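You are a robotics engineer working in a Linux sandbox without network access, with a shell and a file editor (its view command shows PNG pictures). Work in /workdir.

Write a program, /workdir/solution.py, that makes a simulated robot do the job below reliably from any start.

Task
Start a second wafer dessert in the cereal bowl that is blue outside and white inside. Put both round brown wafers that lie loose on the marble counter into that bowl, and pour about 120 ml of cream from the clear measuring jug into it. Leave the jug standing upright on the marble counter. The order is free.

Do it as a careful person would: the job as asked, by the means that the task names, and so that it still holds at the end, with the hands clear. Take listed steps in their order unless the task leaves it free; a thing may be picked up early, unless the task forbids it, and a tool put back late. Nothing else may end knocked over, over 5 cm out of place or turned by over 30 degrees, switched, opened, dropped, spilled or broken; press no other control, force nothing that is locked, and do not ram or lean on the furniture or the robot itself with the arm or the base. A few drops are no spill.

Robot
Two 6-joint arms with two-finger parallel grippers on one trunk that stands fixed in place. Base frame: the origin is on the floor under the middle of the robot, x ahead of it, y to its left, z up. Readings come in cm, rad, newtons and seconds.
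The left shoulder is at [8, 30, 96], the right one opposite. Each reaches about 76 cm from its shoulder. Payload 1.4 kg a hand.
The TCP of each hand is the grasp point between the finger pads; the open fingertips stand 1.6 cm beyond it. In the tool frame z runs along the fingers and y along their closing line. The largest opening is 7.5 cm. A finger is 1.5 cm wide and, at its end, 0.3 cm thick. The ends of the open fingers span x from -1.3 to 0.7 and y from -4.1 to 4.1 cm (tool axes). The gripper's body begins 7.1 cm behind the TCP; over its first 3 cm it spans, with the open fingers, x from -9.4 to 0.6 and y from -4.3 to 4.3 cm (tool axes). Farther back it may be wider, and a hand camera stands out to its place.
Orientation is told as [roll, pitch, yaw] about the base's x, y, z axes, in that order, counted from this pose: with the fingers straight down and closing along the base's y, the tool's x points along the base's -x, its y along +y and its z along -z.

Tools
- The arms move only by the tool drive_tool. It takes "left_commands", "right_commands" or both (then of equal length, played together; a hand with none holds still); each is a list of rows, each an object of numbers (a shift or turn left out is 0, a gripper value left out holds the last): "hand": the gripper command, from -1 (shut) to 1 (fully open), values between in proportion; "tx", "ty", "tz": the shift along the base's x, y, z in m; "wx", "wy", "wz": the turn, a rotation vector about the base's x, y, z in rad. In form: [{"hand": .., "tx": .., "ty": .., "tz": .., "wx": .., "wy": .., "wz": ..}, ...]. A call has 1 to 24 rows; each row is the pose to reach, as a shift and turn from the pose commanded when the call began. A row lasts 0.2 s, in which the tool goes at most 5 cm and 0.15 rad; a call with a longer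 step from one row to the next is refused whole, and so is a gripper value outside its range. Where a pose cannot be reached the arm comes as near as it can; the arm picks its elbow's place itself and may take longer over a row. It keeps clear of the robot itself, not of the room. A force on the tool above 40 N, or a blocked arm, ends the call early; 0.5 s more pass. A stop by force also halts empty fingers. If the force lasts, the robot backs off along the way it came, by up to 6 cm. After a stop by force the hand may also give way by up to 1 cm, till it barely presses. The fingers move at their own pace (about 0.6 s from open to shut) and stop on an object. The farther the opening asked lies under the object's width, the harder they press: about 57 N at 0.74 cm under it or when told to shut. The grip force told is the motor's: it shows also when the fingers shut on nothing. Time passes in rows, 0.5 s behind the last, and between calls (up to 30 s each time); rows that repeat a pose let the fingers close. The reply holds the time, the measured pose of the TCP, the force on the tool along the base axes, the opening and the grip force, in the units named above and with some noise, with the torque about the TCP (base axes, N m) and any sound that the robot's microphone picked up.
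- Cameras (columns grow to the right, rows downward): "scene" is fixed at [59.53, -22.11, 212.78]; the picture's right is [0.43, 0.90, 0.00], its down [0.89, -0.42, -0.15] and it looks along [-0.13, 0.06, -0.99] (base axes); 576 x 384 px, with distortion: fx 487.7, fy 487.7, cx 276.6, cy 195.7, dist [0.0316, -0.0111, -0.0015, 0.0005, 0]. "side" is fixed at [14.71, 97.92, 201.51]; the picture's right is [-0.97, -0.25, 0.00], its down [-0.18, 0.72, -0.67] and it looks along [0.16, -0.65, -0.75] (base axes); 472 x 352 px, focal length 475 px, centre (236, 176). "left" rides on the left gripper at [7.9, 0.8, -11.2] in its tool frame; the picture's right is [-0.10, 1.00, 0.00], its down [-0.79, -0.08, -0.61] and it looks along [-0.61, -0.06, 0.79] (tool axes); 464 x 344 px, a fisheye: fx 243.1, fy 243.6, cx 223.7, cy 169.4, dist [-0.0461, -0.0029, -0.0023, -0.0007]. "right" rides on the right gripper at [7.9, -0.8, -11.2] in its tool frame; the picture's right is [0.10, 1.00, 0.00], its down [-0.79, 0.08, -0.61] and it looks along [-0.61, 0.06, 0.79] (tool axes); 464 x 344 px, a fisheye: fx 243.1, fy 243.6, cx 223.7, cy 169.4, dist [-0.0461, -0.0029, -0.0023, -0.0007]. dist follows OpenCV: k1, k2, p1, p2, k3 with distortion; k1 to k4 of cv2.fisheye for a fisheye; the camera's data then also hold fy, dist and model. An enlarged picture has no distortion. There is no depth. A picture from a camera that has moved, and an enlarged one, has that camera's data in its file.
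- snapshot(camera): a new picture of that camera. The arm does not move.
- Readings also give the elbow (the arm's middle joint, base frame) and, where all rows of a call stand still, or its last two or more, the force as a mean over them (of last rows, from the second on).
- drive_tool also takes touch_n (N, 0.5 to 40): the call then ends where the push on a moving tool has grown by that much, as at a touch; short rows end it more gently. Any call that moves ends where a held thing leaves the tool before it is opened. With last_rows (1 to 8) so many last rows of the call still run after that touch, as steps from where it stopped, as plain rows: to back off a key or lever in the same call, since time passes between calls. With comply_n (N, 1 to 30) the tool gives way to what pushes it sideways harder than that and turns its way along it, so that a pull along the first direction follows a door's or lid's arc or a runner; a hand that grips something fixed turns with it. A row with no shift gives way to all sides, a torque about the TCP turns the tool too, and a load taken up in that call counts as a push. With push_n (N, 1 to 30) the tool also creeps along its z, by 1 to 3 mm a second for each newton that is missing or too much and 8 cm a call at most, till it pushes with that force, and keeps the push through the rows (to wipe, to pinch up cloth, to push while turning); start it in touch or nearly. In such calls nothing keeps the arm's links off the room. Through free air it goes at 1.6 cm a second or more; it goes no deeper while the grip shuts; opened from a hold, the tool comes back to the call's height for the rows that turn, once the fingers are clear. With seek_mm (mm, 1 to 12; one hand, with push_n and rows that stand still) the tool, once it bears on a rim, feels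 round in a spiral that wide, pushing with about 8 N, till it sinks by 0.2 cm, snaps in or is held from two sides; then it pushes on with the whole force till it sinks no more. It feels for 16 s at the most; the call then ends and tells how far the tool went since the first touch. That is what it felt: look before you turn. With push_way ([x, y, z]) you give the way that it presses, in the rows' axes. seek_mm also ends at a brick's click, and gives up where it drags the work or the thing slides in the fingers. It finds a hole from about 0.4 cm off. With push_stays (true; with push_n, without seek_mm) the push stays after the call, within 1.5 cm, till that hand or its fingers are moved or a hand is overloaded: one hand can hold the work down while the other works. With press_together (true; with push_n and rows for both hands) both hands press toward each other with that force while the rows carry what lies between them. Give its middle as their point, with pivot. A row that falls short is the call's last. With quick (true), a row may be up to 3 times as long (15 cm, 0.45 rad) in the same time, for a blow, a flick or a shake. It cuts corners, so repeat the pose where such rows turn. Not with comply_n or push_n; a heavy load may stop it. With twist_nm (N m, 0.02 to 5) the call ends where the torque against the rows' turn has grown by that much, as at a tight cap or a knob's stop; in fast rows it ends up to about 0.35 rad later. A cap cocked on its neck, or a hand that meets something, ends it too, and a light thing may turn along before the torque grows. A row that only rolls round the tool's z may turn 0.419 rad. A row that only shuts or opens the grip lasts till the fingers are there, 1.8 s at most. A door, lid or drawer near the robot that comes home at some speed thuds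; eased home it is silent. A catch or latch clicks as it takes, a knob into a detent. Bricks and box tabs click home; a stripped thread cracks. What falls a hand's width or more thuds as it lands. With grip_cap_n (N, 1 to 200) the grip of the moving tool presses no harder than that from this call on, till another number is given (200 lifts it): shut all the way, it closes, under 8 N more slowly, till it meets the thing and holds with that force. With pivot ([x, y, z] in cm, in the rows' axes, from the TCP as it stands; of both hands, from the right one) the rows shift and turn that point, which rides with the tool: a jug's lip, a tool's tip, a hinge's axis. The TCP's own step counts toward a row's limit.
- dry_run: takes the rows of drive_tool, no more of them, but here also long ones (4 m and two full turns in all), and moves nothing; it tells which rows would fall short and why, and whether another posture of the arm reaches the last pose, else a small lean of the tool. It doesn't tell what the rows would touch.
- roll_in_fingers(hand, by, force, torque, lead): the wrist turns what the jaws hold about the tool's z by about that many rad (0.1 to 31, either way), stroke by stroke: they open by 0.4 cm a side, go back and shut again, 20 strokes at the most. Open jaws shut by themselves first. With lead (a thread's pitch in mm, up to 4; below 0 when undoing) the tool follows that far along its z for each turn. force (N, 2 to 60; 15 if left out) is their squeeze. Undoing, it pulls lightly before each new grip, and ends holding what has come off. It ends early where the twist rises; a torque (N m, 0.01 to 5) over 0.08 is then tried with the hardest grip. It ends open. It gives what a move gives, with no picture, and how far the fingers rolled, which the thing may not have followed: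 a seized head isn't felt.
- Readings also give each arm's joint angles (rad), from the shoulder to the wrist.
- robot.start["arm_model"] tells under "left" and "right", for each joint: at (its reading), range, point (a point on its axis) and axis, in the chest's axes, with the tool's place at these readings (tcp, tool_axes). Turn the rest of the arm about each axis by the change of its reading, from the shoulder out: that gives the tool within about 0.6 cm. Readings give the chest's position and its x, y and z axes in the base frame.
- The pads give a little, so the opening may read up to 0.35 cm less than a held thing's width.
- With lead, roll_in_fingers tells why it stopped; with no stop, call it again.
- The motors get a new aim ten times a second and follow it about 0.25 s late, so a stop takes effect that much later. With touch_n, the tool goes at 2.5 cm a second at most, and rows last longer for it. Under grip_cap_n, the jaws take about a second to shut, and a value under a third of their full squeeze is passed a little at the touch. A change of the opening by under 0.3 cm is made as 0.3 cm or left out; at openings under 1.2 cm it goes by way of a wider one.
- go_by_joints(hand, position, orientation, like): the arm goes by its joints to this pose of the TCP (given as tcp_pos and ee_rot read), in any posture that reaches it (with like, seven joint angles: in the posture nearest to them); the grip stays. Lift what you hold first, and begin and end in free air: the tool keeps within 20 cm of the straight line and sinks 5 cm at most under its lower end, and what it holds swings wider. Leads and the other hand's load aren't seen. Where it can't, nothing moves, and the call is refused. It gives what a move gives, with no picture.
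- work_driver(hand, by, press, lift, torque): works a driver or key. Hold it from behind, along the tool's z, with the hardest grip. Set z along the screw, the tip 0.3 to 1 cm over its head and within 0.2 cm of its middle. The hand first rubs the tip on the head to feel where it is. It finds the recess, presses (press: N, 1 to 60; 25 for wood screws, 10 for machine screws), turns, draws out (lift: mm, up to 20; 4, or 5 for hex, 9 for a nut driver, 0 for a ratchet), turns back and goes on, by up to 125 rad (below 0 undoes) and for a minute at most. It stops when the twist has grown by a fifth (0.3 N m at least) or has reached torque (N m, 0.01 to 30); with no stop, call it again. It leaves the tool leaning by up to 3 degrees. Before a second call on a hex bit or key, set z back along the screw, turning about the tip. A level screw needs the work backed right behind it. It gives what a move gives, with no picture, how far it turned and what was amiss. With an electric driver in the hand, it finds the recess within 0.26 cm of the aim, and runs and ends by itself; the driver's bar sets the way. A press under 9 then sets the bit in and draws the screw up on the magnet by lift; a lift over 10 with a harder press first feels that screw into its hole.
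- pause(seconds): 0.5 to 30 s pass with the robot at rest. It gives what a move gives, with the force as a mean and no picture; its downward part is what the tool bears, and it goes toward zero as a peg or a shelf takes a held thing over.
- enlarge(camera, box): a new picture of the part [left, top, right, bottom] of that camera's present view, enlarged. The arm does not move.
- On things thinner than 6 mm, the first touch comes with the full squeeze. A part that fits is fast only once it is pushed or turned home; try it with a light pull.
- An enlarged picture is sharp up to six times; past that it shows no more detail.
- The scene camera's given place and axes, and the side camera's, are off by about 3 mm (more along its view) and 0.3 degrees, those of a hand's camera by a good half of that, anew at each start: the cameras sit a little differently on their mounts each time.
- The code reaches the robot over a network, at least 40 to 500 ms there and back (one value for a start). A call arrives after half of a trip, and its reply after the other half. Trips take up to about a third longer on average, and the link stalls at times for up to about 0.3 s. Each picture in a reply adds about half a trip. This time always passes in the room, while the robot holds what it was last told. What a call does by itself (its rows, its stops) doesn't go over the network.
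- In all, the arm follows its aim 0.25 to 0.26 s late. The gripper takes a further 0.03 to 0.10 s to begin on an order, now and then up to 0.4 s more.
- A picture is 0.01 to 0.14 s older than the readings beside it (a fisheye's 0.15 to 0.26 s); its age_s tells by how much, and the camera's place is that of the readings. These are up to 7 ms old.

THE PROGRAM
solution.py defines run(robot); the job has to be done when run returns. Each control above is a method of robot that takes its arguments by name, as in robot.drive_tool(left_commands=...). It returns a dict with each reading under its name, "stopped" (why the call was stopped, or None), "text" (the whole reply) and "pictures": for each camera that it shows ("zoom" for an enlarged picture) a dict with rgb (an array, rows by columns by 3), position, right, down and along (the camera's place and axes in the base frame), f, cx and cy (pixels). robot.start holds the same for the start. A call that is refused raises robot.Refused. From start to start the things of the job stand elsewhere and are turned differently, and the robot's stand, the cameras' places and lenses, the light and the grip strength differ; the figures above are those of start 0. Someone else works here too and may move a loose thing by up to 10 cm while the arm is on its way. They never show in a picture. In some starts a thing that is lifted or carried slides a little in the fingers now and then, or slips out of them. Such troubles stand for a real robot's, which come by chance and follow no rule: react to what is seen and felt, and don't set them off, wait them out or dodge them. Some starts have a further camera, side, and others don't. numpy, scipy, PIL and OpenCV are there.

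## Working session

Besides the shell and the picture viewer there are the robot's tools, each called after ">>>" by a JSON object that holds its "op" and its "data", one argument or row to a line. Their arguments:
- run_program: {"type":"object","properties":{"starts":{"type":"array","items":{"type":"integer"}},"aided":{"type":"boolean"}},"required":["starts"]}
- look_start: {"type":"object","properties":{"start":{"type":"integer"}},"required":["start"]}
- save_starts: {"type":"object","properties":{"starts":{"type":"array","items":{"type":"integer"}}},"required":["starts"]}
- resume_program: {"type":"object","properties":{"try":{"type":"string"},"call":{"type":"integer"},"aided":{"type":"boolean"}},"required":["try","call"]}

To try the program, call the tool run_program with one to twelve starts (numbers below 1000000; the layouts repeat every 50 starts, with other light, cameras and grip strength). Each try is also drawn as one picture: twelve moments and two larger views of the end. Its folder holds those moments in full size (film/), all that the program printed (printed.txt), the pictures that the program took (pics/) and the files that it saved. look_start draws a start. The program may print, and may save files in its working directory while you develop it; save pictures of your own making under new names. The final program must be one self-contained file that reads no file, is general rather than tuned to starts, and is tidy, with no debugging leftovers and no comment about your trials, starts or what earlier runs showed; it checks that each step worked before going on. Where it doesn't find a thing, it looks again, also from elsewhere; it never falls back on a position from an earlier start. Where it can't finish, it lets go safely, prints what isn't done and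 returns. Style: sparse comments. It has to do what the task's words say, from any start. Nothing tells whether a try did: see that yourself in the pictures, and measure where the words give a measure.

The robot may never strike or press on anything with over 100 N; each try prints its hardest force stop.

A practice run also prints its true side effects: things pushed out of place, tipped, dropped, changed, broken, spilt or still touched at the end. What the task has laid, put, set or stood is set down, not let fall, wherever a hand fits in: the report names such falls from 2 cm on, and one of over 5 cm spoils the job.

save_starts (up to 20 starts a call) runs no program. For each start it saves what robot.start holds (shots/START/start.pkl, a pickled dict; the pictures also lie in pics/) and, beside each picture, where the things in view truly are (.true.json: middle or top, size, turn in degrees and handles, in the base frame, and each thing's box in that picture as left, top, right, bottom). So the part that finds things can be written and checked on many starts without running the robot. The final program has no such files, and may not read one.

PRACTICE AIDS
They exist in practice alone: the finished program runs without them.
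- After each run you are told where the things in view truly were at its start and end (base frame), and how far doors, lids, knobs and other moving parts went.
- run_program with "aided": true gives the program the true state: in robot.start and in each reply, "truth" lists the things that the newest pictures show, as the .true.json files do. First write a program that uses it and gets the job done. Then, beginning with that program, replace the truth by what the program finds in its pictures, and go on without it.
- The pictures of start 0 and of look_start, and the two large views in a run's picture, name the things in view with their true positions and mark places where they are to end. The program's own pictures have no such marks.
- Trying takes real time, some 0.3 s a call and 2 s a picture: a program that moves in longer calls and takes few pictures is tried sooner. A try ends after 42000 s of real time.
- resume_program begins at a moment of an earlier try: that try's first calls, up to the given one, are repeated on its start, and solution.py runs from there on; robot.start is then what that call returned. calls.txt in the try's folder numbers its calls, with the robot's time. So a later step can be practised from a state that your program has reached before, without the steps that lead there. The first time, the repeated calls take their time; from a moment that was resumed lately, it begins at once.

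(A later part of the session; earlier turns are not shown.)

```bash
cd /workdir; cat src/g_pour.py
```

```text
PORTION = 120
LOAD_SAG = np.array([0, -0.06, 0])
ONSET = rad(3)


class Pour:
    """Takes the jug by its handle, pours from it and stands it back.

    The soft wrist leans more than it reads. That sag, about the jug's heading, is taken from the cream's surface.
    """

    def __init__(self, scene, arm, hand, azimuth, poured):
        self.scene, self.rig, self.arm = scene, scene.rig, arm
        self.hand, self.azimuth, self.poured = hand, azimuth, poured
        self.grip, self.sag = hand.inverse(), np.zeros(3)
        self.stand = self.offset = self.slack = self.volume = None

    @staticmethod
    def frame(jug):
        return about_z(bearing(jug.R[:, 1]) - np.pi / 2)

    @property
    def jug(self):
        tool = self.arm.pose
        return tool.moved(rotation=self.frame(tool * self.grip) @ self.sag) * self.grip

    @property
    def bowl(self):
        return self.scene.bowl.p + self.offset

    def tool(self, jug):
        return (jug * self.grip.inverse()).moved(rotation=-self.frame(jug) @ self.sag)

    def level(self, up, gain=1.0):
        """Corrects the sag by the true upward way in the jug's frame."""
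        self.sag = self.sag + gain * np.cross(self.jug.R @ up, UP) @ self.frame(self.jug)

    def held(self):
        return 0.6 < self.arm.width < 1.5

    def go(self, jugs, swing=0.04):
        for i in range(0, len(jugs), 4):
            stops = [self.arm.pose] + [self.tool(jug) for jug in jugs[i:i + 4]]
            free = self.arm.follow([pose for a, b in zip(stops, stops[1:]) for pose in line(a, b, 1.0, swing)])
            note("go", self.arm.pose.p - stops[-1].p, np.degrees(turn_of(self.arm.pose.R @ stops[-1].R.T)), self.arm.width, self.arm.lead)
            if not self.held():
                raise Trouble("the jug has slipped out")
            if not free:
                raise Trouble("the jug was stopped on its way")

    def sight(self, expected, search):
        jug, shares, view = self.scene.sight(self.arm, jug_from_aside, expected, [2, 2, 2, 0.07, 0.07, 0.04], search)
        if np.mean(shares[:3]) < 0.4:
            raise Trouble("the jug isn't where it was seen")
        return jug, view

    def take(self):
        arm, hand, jug = self.arm, self.hand, self.scene.jug
        arm.settle(jug * before_handle(hand), 0.9)
        jug, view = self.sight(jug, 3.0)
        self.volume, sure = standing_volume(view, jug)
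        note("U0", self.volume, sure)
        arm.settle(jug * backed(hand, 5.5), 0.3)
        jug, view = self.sight(jug, 1.0)
        note("U0b", standing_volume(view, jug))
        for back, near in ((4.4, 0.3), (3.0, 0.5), (1.5, 0.5), (0, 0.4)):
            arm.settle(jug * backed(hand, back), near, tries=2, step=0.7)
            note("approach", back, jug.inverse()(arm.pose.p) - backed(hand, back).p)
        jug, _ = self.sight(jug, 1.5)
        arm.settle(jug * hand, 0.5, tries=2, step=0.5)
        self.grip = arm.pose.inverse() * jug
        self.level(UP)
        self.stand, self.slack = self.jug, (arm.lead, self.sag)
        self.offset = self.stand.p - self.scene.jug.p
        arm.grip(0, grip_cap_n=200)
        note("bar", arm.width, arm.read("finger_force"), "offset", self.offset, "sag", np.degrees(self.sag))
        if not self.held() or not self.check_grip():
            raise Trouble("the jug's handle isn't held")

    def check_grip(self):
        """Measures how the jug sits in the fingers. Gives the view, or None if the jug doesn't show well."""
        jug = self.arm.pose * self.grip
        view = self.rig.close_look(self.arm.side, jug(JUG_LOWER), 1)
        for search in (0.8, 2.5):
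            found, shares = fit(view, jug_in_hand, jug, [1, 1, 1, 0.06, 0.06, 0.06], search)
            note("grip", (found.inverse() * self.arm.pose).p, np.degrees(turn_of(found.R.T @ jug.R)), np.array(shares))
            if np.mean(shares[:3]) > 0.5:
                self.grip = self.arm.pose.inverse() * found
                return view

    def lift(self):
        self.sag = self.sag + LOAD_SAG
        goal = self.stand.moved(CARRY_HEIGHT * UP)
        for _ in range(8):
            self.go([self.jug.toward(goal, 0.8)])
            if self.jug.p[2] > goal.p[2] - 1.0:
                return self.check_grip()
        raise Trouble("the jug doesn't come off the counter")

    def read_jug(self, volume, span, lean):
        """What the tilted jug holds, by the hand camera."""
        view = self.check_grip()
        if not view:
            return np.nan
        up, volume, sure = gauge(view, self.arm.pose * self.grip, self.jug.R[2], volume, span, lean)
        note("J", np.degrees(self.jug.lean), np.degrees(np.arccos(up[2])), np.degrees(up[1]), volume, sure)
        if sure < 0.08:
            return np.nan
        self.level(up, 1.0 if lean > 0.05 else 0.3)
        return volume

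    def read_bowl(self):
        """What the bowl holds, by the scene camera."""
        view = self.rig.close_look("scene", self.scene.bowl.p + 4 * UP, 8.5)
        bowl, share = fit_bowl(view, self.scene.bowl.p)
        if share < 0.3 or gap(bowl.p, self.scene.bowl.p) > 2:
            raise Trouble("the bowl has moved")
        self.scene.bowl = Pose(bowl.p)
        level, sure = bowl_level(view, bowl)
        note("B", level, sure, share, bowl.p)
        return content(BOWL_INSIDE, level + 0.14) if level > 1.05 else 0.0

    def tilt_by(self, step):
        tilt = self.jug.lean
        if step > rad(2):
            return self.go([pouring(self.bowl, self.azimuth, tilt + share * step) for share in np.linspace(0, 1, 5)[1:]])
        now, then = (self.tool(pouring(self.bowl, self.azimuth, a)) for a in (tilt, tilt + step))
        start = self.arm.pose.toward(now, 0.7)
        if not self.arm.follow(line(start, then, 0.3, 0.012), start) or not self.held():
            raise Trouble("the jug was stopped or has slipped out")

    def meter(self):
        """Tilts the jug by ever smaller steps till the portion is in the bowl."""
        before, dry, history = self.poured, [], []
        onset = brimming_tilt(self.volume) + ONSET
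        limit = brimming_tilt(self.volume + before - PORTION) + ONSET + rad(5)
        self.read_bowl()
        self.go([pouring(self.bowl, self.azimuth, tilt) for tilt in np.linspace(0, rad(32), 13)[1:]])
        left = self.read_jug(self.volume, 0.8, 0.1)
        while self.jug.lean < limit:
            lack = PORTION - self.poured
            self.tilt_by(max(0.6 * (onset - rad(2) - self.jug.lean), rad(np.interp(lack, [30, 90], [0.3, 1.1]))))
            left = self.read_jug(self.volume - 15 + before - self.poured, 0.6, 0.03)
            in_bowl = self.read_bowl()
            if self.jug.lean < onset - rad(3):
                dry.append(left)
            up = tipped(0, self.jug.lean - ONSET)[2]
            by_tilt = before + max(0, self.volume - cream_volume(up, JUG_LIP @ up))
            by_jug = before + np.nanmedian(dry or [self.volume - 20]) - left
            agreed = np.nanmedian([in_bowl, by_jug, by_tilt])
            self.poured = float(np.clip(in_bowl, agreed - 15, agreed + 15))
            history.append((self.rig.state["clock"], self.poured))
            rate = np.clip(np.polyfit(*np.transpose(history[-4:]), 1)[0], 0, 15) if len(history) > 2 else 0
            note("P", np.degrees(self.jug.lean), "B", in_bowl, "J", by_jug, "T", by_tilt, "=", self.poured, "rate", rate, "lip", self.jug(JUG_LIP) - self.bowl, "sag", np.degrees(self.sag))
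            if self.poured + 2.0 * rate > PORTION:
                break
        self.cut_off()
        for _ in range(4):
            self.read_bowl()
            self.read_jug(self.volume - 15 + before - self.poured, 0.6, 0.03)
            self.rig.call("pause", seconds=1.0)
        self.poured = PORTION

    def cut_off(self):
        tilt = self.jug.lean
        self.go([pouring(self.bowl, self.azimuth, tilt - rad(by)) for by in (4, 8, 12)], swing=0.075)

    def put_back(self):
        self.go([pouring(self.bowl, self.azimuth, tilt) for tilt in np.arange(0, self.jug.lean - 0.05, 0.06)[::-1]], 0.06)
        self.check_grip()
        way = round_bowl(self.bowl, self.jug.moved((self.stand.p[2] + CARRY_HEIGHT - self.jug.p[2]) * UP), self.stand.moved(CARRY_HEIGHT * UP))
        self.go(way)
        self.check_grip()
        place = way[-1].moved(-CARRY_HEIGHT * UP)
        self.go([place.moved(1.5 * UP)])
        lead, self.sag = self.slack
        goal = self.tool(place)
        self.arm.command(line(self.arm.aimed, goal.moved(*lead), 0.5, 0.02))
        note("down", self.arm.pose.p - goal.p, np.degrees(turn_of(self.arm.pose.R @ goal.R.T)))
        if self.arm.pose.p[2] > goal.p[2] + 0.3:
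            self.arm.glide(goal, 0.4, 0.02)
            note("down", self.arm.pose.p - goal.p, np.degrees(turn_of(self.arm.pose.R @ goal.R.T)))

    def run(self):
        arm = self.arm
        arm.travel(self.scene.jug * before_handle(self.hand), self.scene.things(), BAR_OPENING)
        try:
            self.take()
            self.lift()
            self.go(round_bowl(self.bowl, self.stand.moved(CARRY_HEIGHT * UP), pouring(self.bowl, self.azimuth, 0)))
            self.check_grip()
            self.meter()
        finally:
            if self.stand and self.held():
                self.put_back()
            jug = arm.pose * self.grip
            arm.grip(BAR_OPENING)
            arm.follow(line(arm.pose, backed(arm.pose, 5), 1.0) + line(backed(arm.pose, 5), before_handle(arm.pose), 1.5))
        jug, view = self.sight(jug, 2.0)
        note("U1", standing_volume(view, jug), "POURED", self.volume - standing_volume(view, jug)[0])
```

```bash
cd /workdir; ls runs; cat dev/t.py dev/sheet.py dev/g1.py dev/pl.py dev/p3.py
```

```text
003_start0
004_start0
005_start2
006_start2
007_start2
008_start2
009_start2
010_start2
011_start0
011_start6
012_start0
013_start0
013_start6
014_start0
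014_start1
014_start2
014_start4
015_start1
016_start2
import sys,json,glob,pickle; sys.path.insert(0,'/workdir/dev')
for f in sorted(glob.glob('/workdir/src/[a-c]_*.py')): exec(compile(open(f).read(),f,'exec'))
np.set_printoptions(precision=2,suppress=True,linewidth=160)
def lv(f):
    import vis; return View(vis.load(f[:-4] if f.endswith('.png') else f))
def draw(view,edges,pose,k=2,im=None,col=(0,0,255)):
    if im is None: im=cv2.resize(view.rgb[:,:,::-1].astype('u1'),None,fx=k,fy=k,interpolation=cv2.INTER_CUBIC)
    for e in edges:
        for u in view.project(pose(e.points if isinstance(e,Edge) else e)):
            if np.abs(u).max()<5000: cv2.circle(im,tuple(((u+.5)*k-.5).round().astype(int).tolist()),1,col,-1)
    return im
def sheet(ims,cols,w=None,out='/workdir/dev/m1.png'):
    if w: ims=[cv2.resize(i,None,fx=w/i.shape[1],fy=w/i.shape[1],interpolation=cv2.INTER_AREA) for i in ims]
    W=max(i.shape[1] for i in ims);H=max(i.shape[0] for i in ims); c=np.zeros((H*-(-len(ims)//cols),W*cols,3),'u1')
    for k,i in enumerate(ims): c[k//cols*H:k//cols*H+i.shape[0],k%cols*W:k%cols*W+i.shape[1]]=i
    cv2.imwrite(out,c)
import sys,cv2,glob,numpy as np
# usage: sheet.py cols cellw files...
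cols=int(sys.argv[1]); cw=int(sys.argv[2]); fs=sys.argv[3:]
ims=[]
for f in fs:
    i=cv2.imread(f); k=cw/i.shape[1]
    i=cv2.resize(i,None,fx=k,fy=k,interpolation=cv2.INTER_CUBIC if k>1 else cv2.INTER_AREA)
    cv2.putText(i,f.split('/')[-1][:-4],(3,14),0,0.5,(0,0,255),1); ims.append(i)
ch=max(i.shape[0] for i in ims); rows=-(-len(ims)//cols)
c=np.zeros((ch*rows,cw*cols,3),np.uint8)
for k,i in enumerate(ims): c[k//cols*ch:k//cols*ch+i.shape[0],k%cols*cw:k%cols*cw+min(cw,i.shape[1])]=i[:,:cw]
cv2.imwrite('/workdir/dev/m1.png',c)
from t import *
from j3 import toolpose
import re,time
def pics(run):
    fs=sorted(f for f in glob.glob(f'/workdir/runs/{run}/pics/*.png') if '/000_' not in f)
    cs=[int(l.split()[0]) for l in open(f'/workdir/runs/{run}/calls.txt') if 'enlarge' in l or 'snapshot' in l]
    return dict(zip(cs,fs))
if __name__=='__main__':
  run,side=sys.argv[1:3]
  P=pics(run); txt=open(f'/workdir/runs/{run}/printed.txt').read()
  ims=[];K=None; off=np.eye(3); V=float(sys.argv[3])
  for m in re.finditer(r'#(\d+) t\d+ tilt (\S+) (\S+) .* K \[(.*)\] \[(.*)\]',txt):
    n=int(m[1]); v=lv(P[n-1]); T=toolpose(v,side)
    K0=Pose(np.array(m[4].split(),float),turn(np.array(m[5].split(),float))).inverse()
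    t0=time.time()
    J,sh=fit(v,jug_in_hand,T*K0,[1,1,1,.05,.05,.05],1.2)
    K1=T.inverse()*J
    if K is None: K=K1
    up0=off@J.R[2]
    up0=up0 if ims else gauge(v,J,up0,V,.5,.12)[0]; up,V,q=gauge(v,J,up0,V,.5,.03); h=cream_height(up,V)
    off=turn(np.cross(J.R[2],up))
    tr=re.findall(r'TRUE measuring jug .* tilt (\d+)',txt[:m.start()])[-1]
    wz=re.findall(r'TRUE vanilla wafer \[\S+ \S+ (\S+)\]',txt[:m.start()])[-1]
    print(n,m[3],K1.inverse().p,np.degrees(turn_of(K1.R.T@K.R)),np.array(sh),'tilt %.1f (true %s) side %.1f V %.0f q %.2f head %.2f'%(np.degrees(np.arccos(up[2])),tr,np.degrees(up[1]),V,q,h-JUG_LIP@up),wz,round(time.time()-t0,2))
    im=draw(v,jug_in_hand(J.inverse()(v.eye)),J,k=2,col=(255,0,0)); ims.append(draw(v,[shore(up,h)[0]],J,im=im,col=(0,160,0)))
  sheet([ims[i] for i in (0,4,6,8,10,-1)],3,620)
import sys,re,os
for run in sys.argv[1:]:
    f=f'/workdir/runs/{run}/log.txt'
    if not os.path.exists(f): f=f'/workdir/runs/{run}/printed.txt'
    print('==',run); row=''; wz={}
    for l in open(f):
        w=l.split()
        if 'TRUE' in l and 'wafer' in l: wz=re.findall(r'\[\S+ \S+ (\S+)\]',l)[0]
        if len(w)<3: continue
        if w[2] in('U0','U0b','U1','FINAL','PRINT'): print(l.strip()[:110])
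        if w[2]=='J':
            if row: print(row)
            row=f'{w[0]} {w[1]} lean {w[3]} g {w[4]} V {float(w[6]):.0f} q{w[7]}'
        if w[2]=='B': row+=f' | z {w[3]} q{w[4]} s{w[5]} wz {wz}'
        if w[2]=='P': print(row,'|',' '.join(x if not re.match(r'-?\d',x) else f'{float(x):.0f}' for x in w[4:14])); row=''
    if row: print(row)
from p1 import *
for f in sorted(glob.glob('/workdir/src/[d-h]_*.py')): exec(compile(open(f).read(),f,'exec'))
def note(*a): pass
class R0:
    def __init__(s,n): s.start=pickle.load(open(f'/workdir/shots/{n}/start.pkl','rb'))
def plan(s,bowl,jug,ws):
    j=Scene(Rig(R0(s))); j.bowl,j.jug=bowl,jug; t0=time.time(); o=f'{s} y{np.degrees(j.jug.yaw):.0f}: '
    try:
        for w in ws:
            m=WaferMove(j,w); h=m.release; sp=h(FINGERTIP); j.brown=np.vstack([j.brown]+[sp+ring(r,0,AROUND[::3]) for r in (.3,.6,.9,1.1,1.3)])
            o+=f'{m.arm.side[0]} az{np.degrees(m.azimuth):.0f} p{np.degrees(m.pitch):.0f}->{np.degrees(np.arccos(-h.R[2,2])):.0f} {sp[0]:.0f},{sp[1]:.0f} h{sp[2]-.75:.1f}; '
        for _ in range(5):
            arm,hand,az,st=plan_pour(j)
            if max(st.off(j.jug))<.01: o+=f'POUR {arm.side[0]} p{np.degrees(np.arccos(-hand.R[2,2])):.0f} b{np.degrees(az):.0f}'; break
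            a,h,js=plan_swivel(j,st); o+=f'[{a.side[0]} p{np.degrees(np.arccos(-h.R[2,2])):.0f} {np.degrees(js[-1].yaw):.0f}/{np.degrees(st.yaw):.0f} dy{js[-1].p[1]-j.jug.p[1]:.0f}] '; j.jug=js[-1]
    except Trouble as e: o+='!!! '+str(e)
    print(o,f'{time.time()-t0:.0f}s',flush=True)
if __name__=='__main__':
  for s in map(int,sys.argv[1:]) if sys.argv[1:] else range(40): plan(s,*layout(s))
```

View /workdir/start0/pics/000_scene.png

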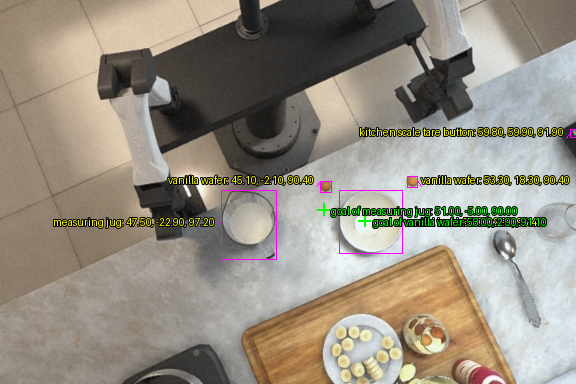

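View /workdir/start0/pics/000_side.png

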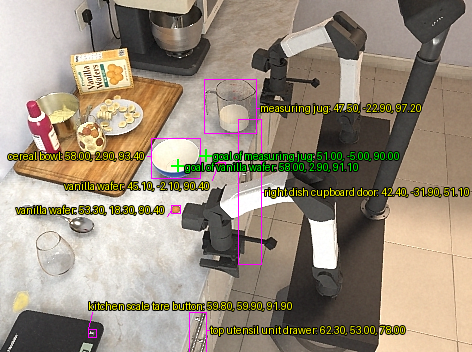

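```bash
cd /workdir; ls runs/014_start0 runs/015_start1; cut -c1-200 runs/014_start0/printed.txt | head -220
```

```text
runs/014_start0:
calls.txt
film
film.png
pics
printed.txt
solution.py

runs/015_start1:
calls.txt
film
film.png
log.txt
pics
printed.txt
solution.py
#1 t2       TRUE vanilla wafer [53.30 18.30 90.40] yaw 111.00 tilt 0
#1 t2       TRUE vanilla wafer [45.10 -2.10 90.40] yaw -155.00 tilt 0
#1 t2       TRUE cereal bowl [58.00 2.90 93.40] yaw 103.00 tilt 0
#1 t2       TRUE measuring jug [47.50 -22.90 97.20] yaw 6.00 tilt 0
#6 t8 locate scene fit_bowl [58.82  3.09 90.  ] 13.52 1.00
#7 t8 locate scene fit_jug [ 46.68 -23.    90.  ] 5.62 0.96
#7 t8 survey [[46. -2. 90.] [54.  18.5 90. ]] 0.00
#7 t8 plan [[7.45 left -20.00 25.00] [7.68 right 30.00 20.00]]
#10 t19 sight wafer_outline [45.58 -1.23 90.18] [-0.42  0.77  0.18] [ 2.25 -2.95 -0.  ] [1. 1.]
#13 t22 sight wafer_outline [45.41 -1.17 90.27] [-0.17  0.06  0.08] [ 0.12 -0.68 -0.  ] [1. 1.]
#18 t26 sight wafer_outline [45.13 -1.33 90.4 ] [-0.28 -0.16 -0.  ] [-0.92  0.54 -0.  ] [1. 1.]
#18 t26 miss -0.28 0.02
#22 t30 sight wafer_outline [45.16 -1.28 90.37] [ 0.03  0.04 -0.  ] [-0.07 -0.07  0.  ] [1. 1.]
#22 t30 miss -0.02 -0.01
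#23 t34 shut 2.64 6.8
#24 t36       TRUE vanilla wafer [43.90 -2.50 91.70] yaw -156.00 tilt 1
#25 t38       TRUE vanilla wafer [57.70 2.30 99.80] yaw -156.00 tilt 29
#26 t38 sight bowl_from_aside [58.56  3.31 90.71] [-0.26  0.22  0.71] [-0.49 -2.3   0.  ] [0.93 0.93 0.97]
#27 t40       TRUE vanilla wafer [57.50 1.90 96.50] yaw -156.00 tilt 27
#28 t41       TRUE vanilla wafer [53.30 18.30 90.40] yaw 111.00 tilt 0
#28 t41       TRUE vanilla wafer [57.40 2.30 98.80] yaw -155.00 tilt 29
#29 t41 sight bowl_from_aside [58.21  3.55 90.86] [-0.35  0.24  0.14] [0.12 0.25 0.  ] [0.93 0.83 1.  ]
#30 t43       TRUE vanilla wafer [59.80 3.90 95.30] yaw -155.00 tilt 30
#31 t44       TRUE vanilla wafer [60.00 4.00 93.80] yaw -155.00 tilt 29
#32 t46       TRUE vanilla wafer [60.00 4.00 92.20] yaw -155.00 tilt 29
#32 t46 low [0.12 0.01 0.23] 2.63 [2.17 1.25 1.65] 51.61
#33 t48       TRUE vanilla wafer [53.30 18.30 90.40] yaw 111.00 tilt 0
#33 t48       TRUE vanilla wafer [59.50 3.70 91.20] yaw -151.00 tilt 0
#38 t56 locate scene fit_bowl [58.82  3.09 90.  ] -3.89 1.00
#39 t56 locate scene fit_jug [ 46.68 -23.    90.  ] 5.64 0.96
#39 t56 survey [[54.  18.5 90. ]] 1.03
#39 t56 plan [[7.55 left -10.00 20.00]]
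#41 t63 sight wafer_outline [54.5  17.86 90.07] [ 0.5  -0.64  0.07] [ 1.23 -3.73  0.  ] [1. 1.]
#45 t67 sight wafer_outline [54.26 17.92 90.23] [-0.24  0.05  0.16] [ 0.32 -1.83  0.  ] [1. 1.]
#50 t72 sight wafer_outline [53.64 18.1  90.56] [-0.61  0.19 -0.  ] [ 1.31  1.83 -0.  ] [0.87 0.73]
#50 t72 miss -0.62 0.01
#55 t76 sight wafer_outline [53.65 18.15 90.61] [ 0.01  0.05 -0.  ] [0.19 0.89 0.  ] [0.87 0.81]
#55 t76 miss -0.14 0.07
#56 t79       TRUE vanilla wafer [53.30 18.00 90.40] yaw 110.00 tilt 0
#56 t79 shut 2.51 7.3
#57 t81       TRUE vanilla wafer [52.00 18.60 92.20] yaw 111.00 tilt 3
#58 t85       TRUE vanilla wafer [58.30 5.00 96.60] yaw 58.00 tilt 26
#59 t85 sight bowl_from_aside [59.15  1.95 91.12] [ 0.33 -1.14  1.12] [-0.21 -5.71  0.  ] [0.97 0.87 1.  ]
#60 t87       TRUE vanilla wafer [57.30 3.50 98.80] yaw 56.00 tilt 30
#60 t87       TRUE vanilla wafer [59.50 3.70 91.20] yaw -151.00 tilt 0
#62 t88       TRUE vanilla wafer [57.50 3.50 99.10] yaw 56.00 tilt 30
#63 t88 sight bowl_from_aside [59.28  2.04 91.31] [0.13 0.09 0.2 ] [0.39 0.24 0.  ] [1.   0.97 1.  ]
#64 t91       TRUE vanilla wafer [60.10 1.10 94.10] yaw 56.00 tilt 29
#65 t92       TRUE vanilla wafer [60.10 1.10 93.80] yaw 56.00 tilt 29
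#66 t93       TRUE vanilla wafer [59.90 0.90 91.70] yaw 57.00 tilt 25
#66 t93       TRUE vanilla wafer [59.50 3.70 91.20] yaw -151.00 tilt 0
#66 t93 low [-0.03 -0.09 -0.25] 2.51 [ 1.25 -2.17  1.65] 52.74
#67 t94       TRUE vanilla wafer [59.80 1.00 91.60] yaw 60.00 tilt 15
#71 t102 locate scene fit_bowl [58.85  3.09 90.  ] -4.55 0.64
#72 t102 locate scene fit_jug [ 46.68 -23.    90.  ] 5.61 0.95
#72 t102 survey [] 1.96
#72 t102 pour plans [[6.21 left 60.00 -164.39 0.00] [6.26 left 65.00 -144.39 0.00] [5.34 left 70.00 -134.39 0.00] [7.30 right 90.00 -34.39 0.00] [7.20 right 85.00 -34.39 0.00] [6.10 right 85.00 -44.39
#72 t102 strokes [[4.69 left [ 2.9   5.02 13.22] 60.00 -7.72] [10.90 right [ 1.5  -5.6  13.22] 51.00 -34.39] [-1.74 left [ 4.1   4.1  13.22] 60.00 20.16] [0.84 right [ 2.9   5.02 13.22] 60.00 92.88]]
#74 t108 sight jug_top [ 46.47 -23.57  90.25] [-0.21 -0.57  0.25] [-1.88 -0.79  0.  ] [0.89 0.88]
#76 t109 sight jug_top [ 46.53 -23.53  90.26] [0.06 0.04 0.01] [-0.08 -0.21  0.  ] [0.88 0.81]
#81 t117       TRUE measuring jug [47.30 -23.00 97.30] yaw 9.00 tilt 0
#81 t117 rim 0.68 30.1
#82 t119       TRUE measuring jug [47.30 -23.10 97.40] yaw -9.00 tilt 2
#82 t119 stroke [0.16 0.33 0.4 ] [0.75 0.09 1.23] 0.64 [[ 0.32 -0.6   0.43] [-0.03 -0.02 -0.02]]
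#83 t120       TRUE measuring jug [47.70 -23.40 97.30] yaw -29.00 tilt 1
#83 t120 stroke [0.54 0.27 0.31] [ 0.6  -2.19  0.43] 0.66 [[-0.22 -0.87  0.12] [-0.04  0.02 -0.03]]
#89 t128 locate scene fit_bowl [58.85  3.09 90.  ] -11.07 1.00
#90 t128 locate scene fit_jug [ 47.06 -22.64  90.  ] -28.97 0.97
#90 t128 survey [] 1.96
#90 t128 pour plans [[6.49 left 60.00 -158.97 0.00] [6.47 left 65.00 -148.97 0.00] [5.55 left 70.00 -138.97 0.00] [9.07 right 90.00 -28.97 0.00] [8.88 right 85.00 -28.97 0.00] [7.11 right 85.00 -28.97
#92 t134 sight jug_from_aside [ 46.59 -23.28  89.3 ] [-0.47 -0.64 -0.7 ] [-3.76 -1.22 -0.54] [1.   1.   0.93 1.   0.5  0.8 ]
#92 t134 U0 299.26 0.25
#95 t137 sight jug_from_aside [ 46.66 -23.15  89.53] [0.07 0.13 0.24] [-0.01 -0.33 -0.31] [1.   1.   1.   1.   1.   0.85]
#95 t137 U0b [299.95 0.29]
#96 t138 approach 4.40 [-0.06 -0.03  0.21]
#97 t139 approach 3.00 [-0.04  0.04  0.48]
#98 t141       TRUE measuring jug [47.80 -23.30 97.20] yaw -26.00 tilt 0
#99 t142 approach 1.50 [ 0.34 -0.01  0.17]
#100 t143       TRUE measuring jug [47.90 -22.60 97.20] yaw -20.00 tilt 0
#101 t144 approach 0 [0.21 0.09 0.15]
#102 t144 sight jug_from_aside [ 46.92 -22.17  89.66] [0.26 0.99 0.12] [1.56 0.81 7.24] [1.   1.   1.   0.87 0.75 0.4 ]
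#103 t146       TRUE measuring jug [47.80 -21.90 97.20] yaw -16.00 tilt 0
#105 t148 bar 0.97 56.8 offset [-0.28  0.75 -0.08] sag [1.48 1.78 0.  ]
#106 t148 grip [ 9.43 -0.93  7.45] [-0.63  0.87 -6.15] [0.85 0.75 0.82 1.   1.  ]
#107 t150       TRUE measuring jug [48.40 -22.20 97.90] yaw -20.00 tilt 4
#107 t150 go [ 0.39  0.19 -2.05] [-2.88 -0.05  1.13] 0.97 [[-0.26  0.33  2.49] [ 0.05 -0.   -0.  ]]
#108 t151       TRUE measuring jug [48.50 -22.80 99.20] yaw -22.00 tilt 4
#108 t151 go [ 0.22 -0.45 -1.06] [-1.06  1.06 -0.44] 0.97 [[-0.49  0.79  3.55] [ 0.07 -0.02  0.  ]]
#109 t152       TRUE measuring jug [48.20 -22.60 100.60] yaw -23.00 tilt 3
#109 t152 go [ 0.   -0.08  0.08] [-0.11  0.18 -0.31] 0.97 [[-0.49  0.87  3.47] [ 0.07 -0.02  0.01]]
#110 t152 grip [ 9.4  -0.94  7.46] [-0.24  0.55  0.49] [0.75 0.75 0.75 0.87 1.  ]
#111 t155       TRUE measuring jug [50.20 -22.00 101.30] yaw -32.00 tilt 5
#111 t155 go [-0.05  0.01  0.32] [ 1.62  0.07 -0.07] 0.97 [[-0.44  0.86  3.16] [ 0.04 -0.03  0.01]]
#112 t157       TRUE measuring jug [52.30 -20.90 100.40] yaw -46.00 tilt 6
#112 t157 go [-0.52 -0.07 -0.35] [-0.04  1.78 -0.26] 0.97 [[0.08 0.93 3.51] [ 0.05 -0.06  0.01]]
#113 t159       TRUE measuring jug [54.70 -19.00 99.60] yaw -60.00 tilt 6
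#113 t159 go [-0.46  0.04 -0.67] [ 0.13  2.09 -0.09] 0.96 [[0.54 0.89 4.18] [ 0.04 -0.09  0.02]]
#114 t162       TRUE measuring jug [56.50 -17.30 99.30] yaw -73.00 tilt 5
#114 t162 go [-0.36  0.05 -0.57] [-0.56  1.5   0.78] 0.96 [[0.9  0.84 4.76] [ 0.05 -0.12  0.  ]]
#115 t164       TRUE measuring jug [57.90 -15.30 99.00] yaw -87.00 tilt 5
#115 t164 go [-0.44 -0.06 -0.6 ] [-0.91  1.51  0.14] 0.96 [[1.34 0.9  5.36] [ 0.07 -0.14 -0.  ]]
#116 t165       TRUE measuring jug [58.30 -14.70 99.20] yaw -90.00 tilt 4
#116 t165 go [-0.33 -0.07 -0.45] [-0.34  0.95  0.42] 0.96 [[1.67 0.97 5.82] [ 0.08 -0.16 -0.01]]
#117 t165 grip [ 9.51 -0.92  7.77] [-0.8   0.14  2.1 ] [0.85 0.75 0.75 1.   1.  ]
#118 t165 B 0.90 0.29 0.47 [58.81  3.05 90.  ]
#119 t168       TRUE measuring jug [58.60 -13.40 102.50] yaw -88.00 tilt 8
#119 t168 go [0.14 0.17 1.3 ] [ 1.04 -1.8  -0.01] 0.96 [[1.53 0.8  4.52] [ 0.06 -0.13 -0.01]]
#120 t170       TRUE measuring jug [58.80 -12.00 102.10] yaw -87.00 tilt 19
#120 t170 go [0.38 0.2  0.19] [ 0.18 -0.32  0.29] 0.96 [[1.16 0.6  4.33] [ 0.06 -0.12 -0.01]]
#121 t172       TRUE measuring jug [58.80 -10.20 103.10] yaw -86.00 tilt 30
#121 t172 go [0.27 0.2  0.38] [ 0.26 -0.79  0.21] 0.96 [[0.89 0.41 3.95] [ 0.05 -0.11 -0.02]]
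#122 t172 grip [ 9.53 -0.97  7.65] [-0.01  0.13 -0.26] [0.75 0.75 0.75 1.   0.97]
#122 t172 J 31.88 28.72 -2.65 290.76 0.21
#123 t175       TRUE measuring jug [59.40 -11.00 101.90] yaw -87.00 tilt 48
#123 t175 go [ 0.38  0.1  -0.02] [-0.    0.48  0.39] 0.96 [[0.51 0.31 3.97] [ 0.05 -0.12 -0.02]]
#124 t175 grip [ 9.56 -0.96  8.1 ] [ 0.63 -0.3   0.38] [0.85 0.75 0.82 1.   0.97]
#124 t175 J 46.07 47.29 -0.19 282.10 0.16
#125 t175 B 0.90 0.31 0.82 [58.88  3.14 90.  ]
#125 t175 P 46.43 B 0.00 J 0.00 T 0.00 = 0.00 rate 0 lip [ 0.33 -3.11 11.73] sag [-1.71  1.23  0.  ]
#126 t177       TRUE measuring jug [59.70 -10.20 103.00] yaw -88.00 tilt 55
#126 t177 go [0.36 0.26 0.31] [ 0.12 -0.68  0.06] 0.96 [[0.14 0.05 3.66] [ 0.05 -0.11 -0.02]]
#127 t177 grip [ 9.54 -1.    7.98] [-0.14  0.03  0.08] [0.75 0.75 0.75 1.   0.91]
#127 t177 J 53.38 54.00 -0.60 292.81 0.20
#128 t177 B 0.90 0.33 0.72 [58.88  3.16 90.  ]
#128 t177 P 53.56 B 0.00 J -5.35 T 0.00 = 0.00 rate 0 lip [ 0.44 -2.48 11.48] sag [-2.14  1.05  0.  ]
#129 t179       TRUE measuring jug [59.70 -10.30 103.00] yaw -88.00 tilt 57
#129 t179 go [0.27 0.05 0.15] [ 0.25 -0.69  0.33] 0.96 [[-0.13 -0.    3.52] [ 0.05 -0.09 -0.03]]
#130 t179 grip [ 9.6  -0.98  8.04] [ 0.12  0.06 -0.34] [0.75 0.75 0.75 1.   0.91]
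#130 t179 J 56.13 56.86 0.25 276.72 0.16
#131 t179 B 0.88 0.30 0.72 [58.89  3.17 90.  ]
#131 t179 P 56.35 B 0.00 J 5.38 T 0.00 = 0.00 rate 0.00 lip [ 0.2  -2.78 10.82] sag [-2.17  0.83  0.  ]
#132 t181       TRUE measuring jug [59.50 -10.30 103.00] yaw -88.00 tilt 59
#133 t181 grip [ 9.58 -0.98  8.06] [-0.07 -0.1   0.04] [0.75 0.75 0.75 1.   0.94]
#133 t181 J 57.52 57.97 0.22 276.72 0.16
#134 t181 B 0.90 0.28 0.72 [58.88  3.15 90.  ]
#134 t181 P 57.65 B 0.00 J 5.38 T 0.00 = 0.00 rate 0.00 lip [ 0.09 -2.84 10.56] sag [-2.13  0.69  0.  ]
#135 t182       TRUE measuring jug [59.50 -10.10 103.30] yaw -89.00 tilt 60
#136 t182 grip [ 9.62 -0.94  8.08] [ 0.03 -0.    0.62] [0.75 0.75 0.75 1.   1.  ]
#136 t182 J 58.55 59.11 1.84 284.81 0.14
#137 t182 B 0.88 0.26 0.69 [58.89  3.16 90.  ]
#137 t182 P 58.71 B 0.00 J -2.71 T 0.00 = 0.00 rate 0.00 lip [ 0.28 -2.74 10.61] sag [-1.84  0.52  0.  ]
#138 t184       TRUE vanilla wafer [59.60 1.00 91.50] yaw 59.00 tilt 13
#139 t184 grip [ 9.63 -1.03  8.06] [-0.    0.02 -0.61] [0.75 0.75 0.75 1.   0.97]
#139 t184 J 59.84 60.10 0.99 273.98 0.14
#140 t184 B 0.90 0.25 0.69 [58.89  3.15 90.  ]
#140 t184 P 59.92 B 0.00 J 8.12 T 0.00 = 0.00 rate 0.00 lip [ 0.24 -2.71 10.43] sag [-1.64  0.45  0.  ]
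#141 t186       TRUE measuring jug [59.60 -10.00 103.70] yaw -88.00 tilt 62
#142 t186       TRUE vanilla wafer [59.50 1.00 91.50] yaw 57.00 tilt 11
#142 t186 grip [ 9.59 -1.03  8.06] [-0.01  0.06 -0.08] [0.75 0.75 0.75 1.   1.  ]
#142 t186 J 61.13 61.80 -0.33 266.33 0.15
#143 t186       TRUE vanilla wafer [59.20 1.30 91.40] yaw 51.00 tilt 6
#143 t186       TRUE vanilla wafer [59.50 4.00 91.20] yaw -151.00 tilt 0
#143 t186 B 0.90 0.22 0.71 [58.89  3.16 90.  ]
#143 t186 P 61.33 B 0.00 J 15.77 T 26.72 = 0.77 rate 0.14 lip [ 0.09 -2.84 10.51] sag [-1.93  0.25  0.  ]
#144 t187       TRUE vanilla wafer [56.90 1.30 92.10] yaw 36.00 tilt 43
#144 t187       TRUE vanilla wafer [59.40 4.40 91.20] yaw -156.00 tilt 0
#145 t187       TRUE vanilla wafer [57.00 1.00 91.60] yaw 28.00 tilt 7
#145 t187 grip [ 9.61 -1.04  8.06] [ 0.01 -0.01  0.08] [0.75 0.75 0.75 1.   1.  ]
#145 t187 J 62.26 62.80 -0.46 256.21 0.16
#146 t187       TRUE vanilla wafer [55.90 2.80 92.20] yaw 5.00 tilt 108
#146 t187 B 1.10 0.27 0.71 [58.89  3.16 90.  ]
#146 t187 P 62.42 B 18.38 J 25.88 T 49.46 = 18.38 rate 3.40 lip [-0.   -2.97 10.05] sag [-2.07  0.09  0.  ]
#147 t189       TRUE vanilla wafer [55.70 4.20 91.30] yaw 27.00 tilt 161
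#147 t189       TRUE measuring jug [59.70 -9.90 103.60] yaw -89.00 tilt 64
#148 t189 grip [ 9.59 -1.04  8.07] [ 0.1   0.11 -0.04] [0.75 0.75 0.75 1.   0.97]
#148 t189 J 63.78 63.38 -0.05 237.32 0.15
#149 t189       TRUE vanilla wafer [55.60 4.30 91.40] yaw 29.00 tilt 156
#149 t189       TRUE vanilla wafer [59.40 4.40 91.20] yaw -156.00 tilt 0
#149 t189 B 1.52 0.23 0.72 [58.89  3.17 90.  ]
#149 t189 P 63.66 B 40.33 J 44.78 T 74.20 = 40.33 rate 8.34 lip [ 0.22 -2.98  9.93] sag [-2.15  0.21  0.  ]
#150 t191       TRUE vanilla wafer [55.50 4.40 91.60] yaw 31.00 tilt 139
#151 t191 grip [ 9.62 -1.05  8.01] [-0.08 -0.13 -0.09] [0.75 0.75 0.75 1.   1.  ]
#151 t191 J 64.50 64.25 -0.63 211.51 0.17
#152 t191       TRUE vanilla wafer [55.50 4.40 91.70] yaw 31.00 tilt 137
#152 t191 B 1.90 0.27 0.61 [58.89  3.15 90.  ]
#152 t191 P 64.42 B 64.89 J 70.58 T 89.14 = 64.89 rate 13.07 lip [ 0.21 -2.77 10.  ] sag [-2.47  0.28  0.  ]
#153 t192       TRUE vanilla wafer [55.40 4.60 91.80] yaw 33.00 tilt 132
#154 t192       TRUE vanilla wafer [55.50 4.60 91.80] yaw 31.00 tilt 129
#154 t192       TRUE vanilla wafer [59.40 4.40 91.20] yaw -156.00 tilt 0
#154 t192 grip [ 9.64 -1.04  8.02] [-0.01  0.   -0.03] [0.75 0.75 0.75 1.   1.  ]
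#154 t192 J 64.58 65.07 -0.25 198.34 0.15
#155 t192       TRUE vanilla wafer [56.00 4.30 92.10] yaw 16.00 tilt 166
#155 t192 B 2.04 0.29 0.62 [58.89  3.15 90.  ]
#155 t192 P 64.72 B 75.12 J 83.76 T 94.85 = 75.12 rate 12.21 lip [ 0.12 -2.81  9.94] sag [-2.54  0.14  0.  ]
#156 t194       TRUE vanilla wafer [56.60 4.30 92.20] yaw 5.00 tilt 174
#156 t194       TRUE measuring jug [59.80 -9.60 104.30] yaw -91.00 tilt 66
#157 t194       TRUE vanilla wafer [56.60 4.30 92.20] yaw 4.00 tilt 179
#157 t194 grip [ 9.6  -1.02  8.07] [0.02 0.06 0.17] [0.75 0.75 0.75 1.   1.  ]
#157 t194 J 65.39 65.93 0.45 193.25 0.16
#158 t194       TRUE vanilla wafer [56.50 4.40 92.20] yaw 4.00 tilt 176
#158 t194       TRUE vanilla wafer [59.40 4.40 91.20] yaw -156.00 tilt 0
#158 t194 B 2.16 0.26 0.69 [58.89  3.16 90.  ]
#158 t194 P 65.55 B 84.41 J 88.85 T 110.03 = 84.41 rate 9.56 lip [ 0.16 -2.74 10.23] sag [-2.59 -0.03  0.  ]
#159 t195       TRUE vanilla wafer [56.60 4.70 92.30] yaw 4.00 tilt 179
#160 t195       TRUE vanilla wafer [56.60 4.70 92.30] yaw 4.00 tilt 177
#160 t195 grip [ 9.62 -1.04  8.04] [ 0.05  0.06 -0.11] [0.75 0.75 0.75 1.   1.  ]
#160 t195 J 65.71 66.09 -0.01 184.34 0.15
#161 t195 B 2.24 0.28 0.65 [58.89  3.17 90.  ]
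#161 t195 P 65.83 B 90.88 J 97.76 T 115.08 = 90.88 rate 6.11 lip [ 0.17 -2.77 10.1 ] sag [-2.74 -0.14  0.  ]
#163 t197 grip [ 9.61 -1.05  8.07] [-0.05 -0.17 -0.01] [0.75 0.75 0.75 1.   0.97]
#163 t197 J 65.85 65.21 -0.14 174.00 0.15
#164 t197       TRUE vanilla wafer [56.80 5.00 92.40] yaw 4.00 tilt 180
#164 t197 B 2.38 0.27 0.64 [58.89  3.16 90.  ]
#164 t197 P 65.66 B 102.75 J 108.10 T 111.99 = 102.75 rate 6.01 lip [ 0.15 -2.68 10.1 ] sag [-2.85  0.05  0.  ]
#166 t198 grip [ 9.6  -1.05  8.07] [-0.04  0.04 -0.05] [0.75 0.75 0.75 1.   1.  ]
#166 t198 J 66.10 65.19 -0.51 167.58 0.14
#167 t198 B 2.44 0.31 0.62 [58.89  3.16 90.  ]
#167 t198 P 65.82 B 108.02 J 114.52 T 115.04 = 108.02 rate 5.46 lip [ 0.02 -2.71 10.13] sag [-2.99  0.32  0.  ]
#169 t200 grip [ 9.63 -1.01  8.05] [-0.01 -0.1   0.29] [0.75 0.75 0.75 1.   0.97]
#169 t200 J 65.57 65.52 2.34 157.72 0.11
#170 t200 B 2.48 0.30 0.67 [58.89  3.16 90.  ]
#170 t200 P 65.56 B 111.59 J 124.38 T 110.14 = 111.59 rate 4.47 lip [ 0.5  -2.54 10.45] sag [-2.64  0.34  0.  ]
#171 t202       TRUE vanilla wafer [56.80 4.70 92.70] yaw 4.00 tilt 178
#171 t202       TRUE vanilla wafer [59.40 4.40 91.20] yaw -156.00 tilt 0
#171 t202       TRUE measuring jug [59.30 -10.20 102.30] yaw -89.00 tilt 55
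#171 t202 go [-0.02  0.23 -0.51] [-0.59  0.1  -0.75] 0.95 [[-0.29 -0.3   2.7 ] [ 0.04 -0.05 -0.  ]]
#172 t202       TRUE vanilla wafer [56.80 4.70 92.60] yaw 4.00 tilt 180
#172 t202       TRUE vanilla wafer [59.40 4.40 91.90] yaw -158.00 tilt 18
#172 t202 B 2.86 0.43 0.81 [58.88  3.15 90.  ]
#173 t202       TRUE vanilla wafer [55.30 4.90 92.60] yaw -3.00 tilt 180
```

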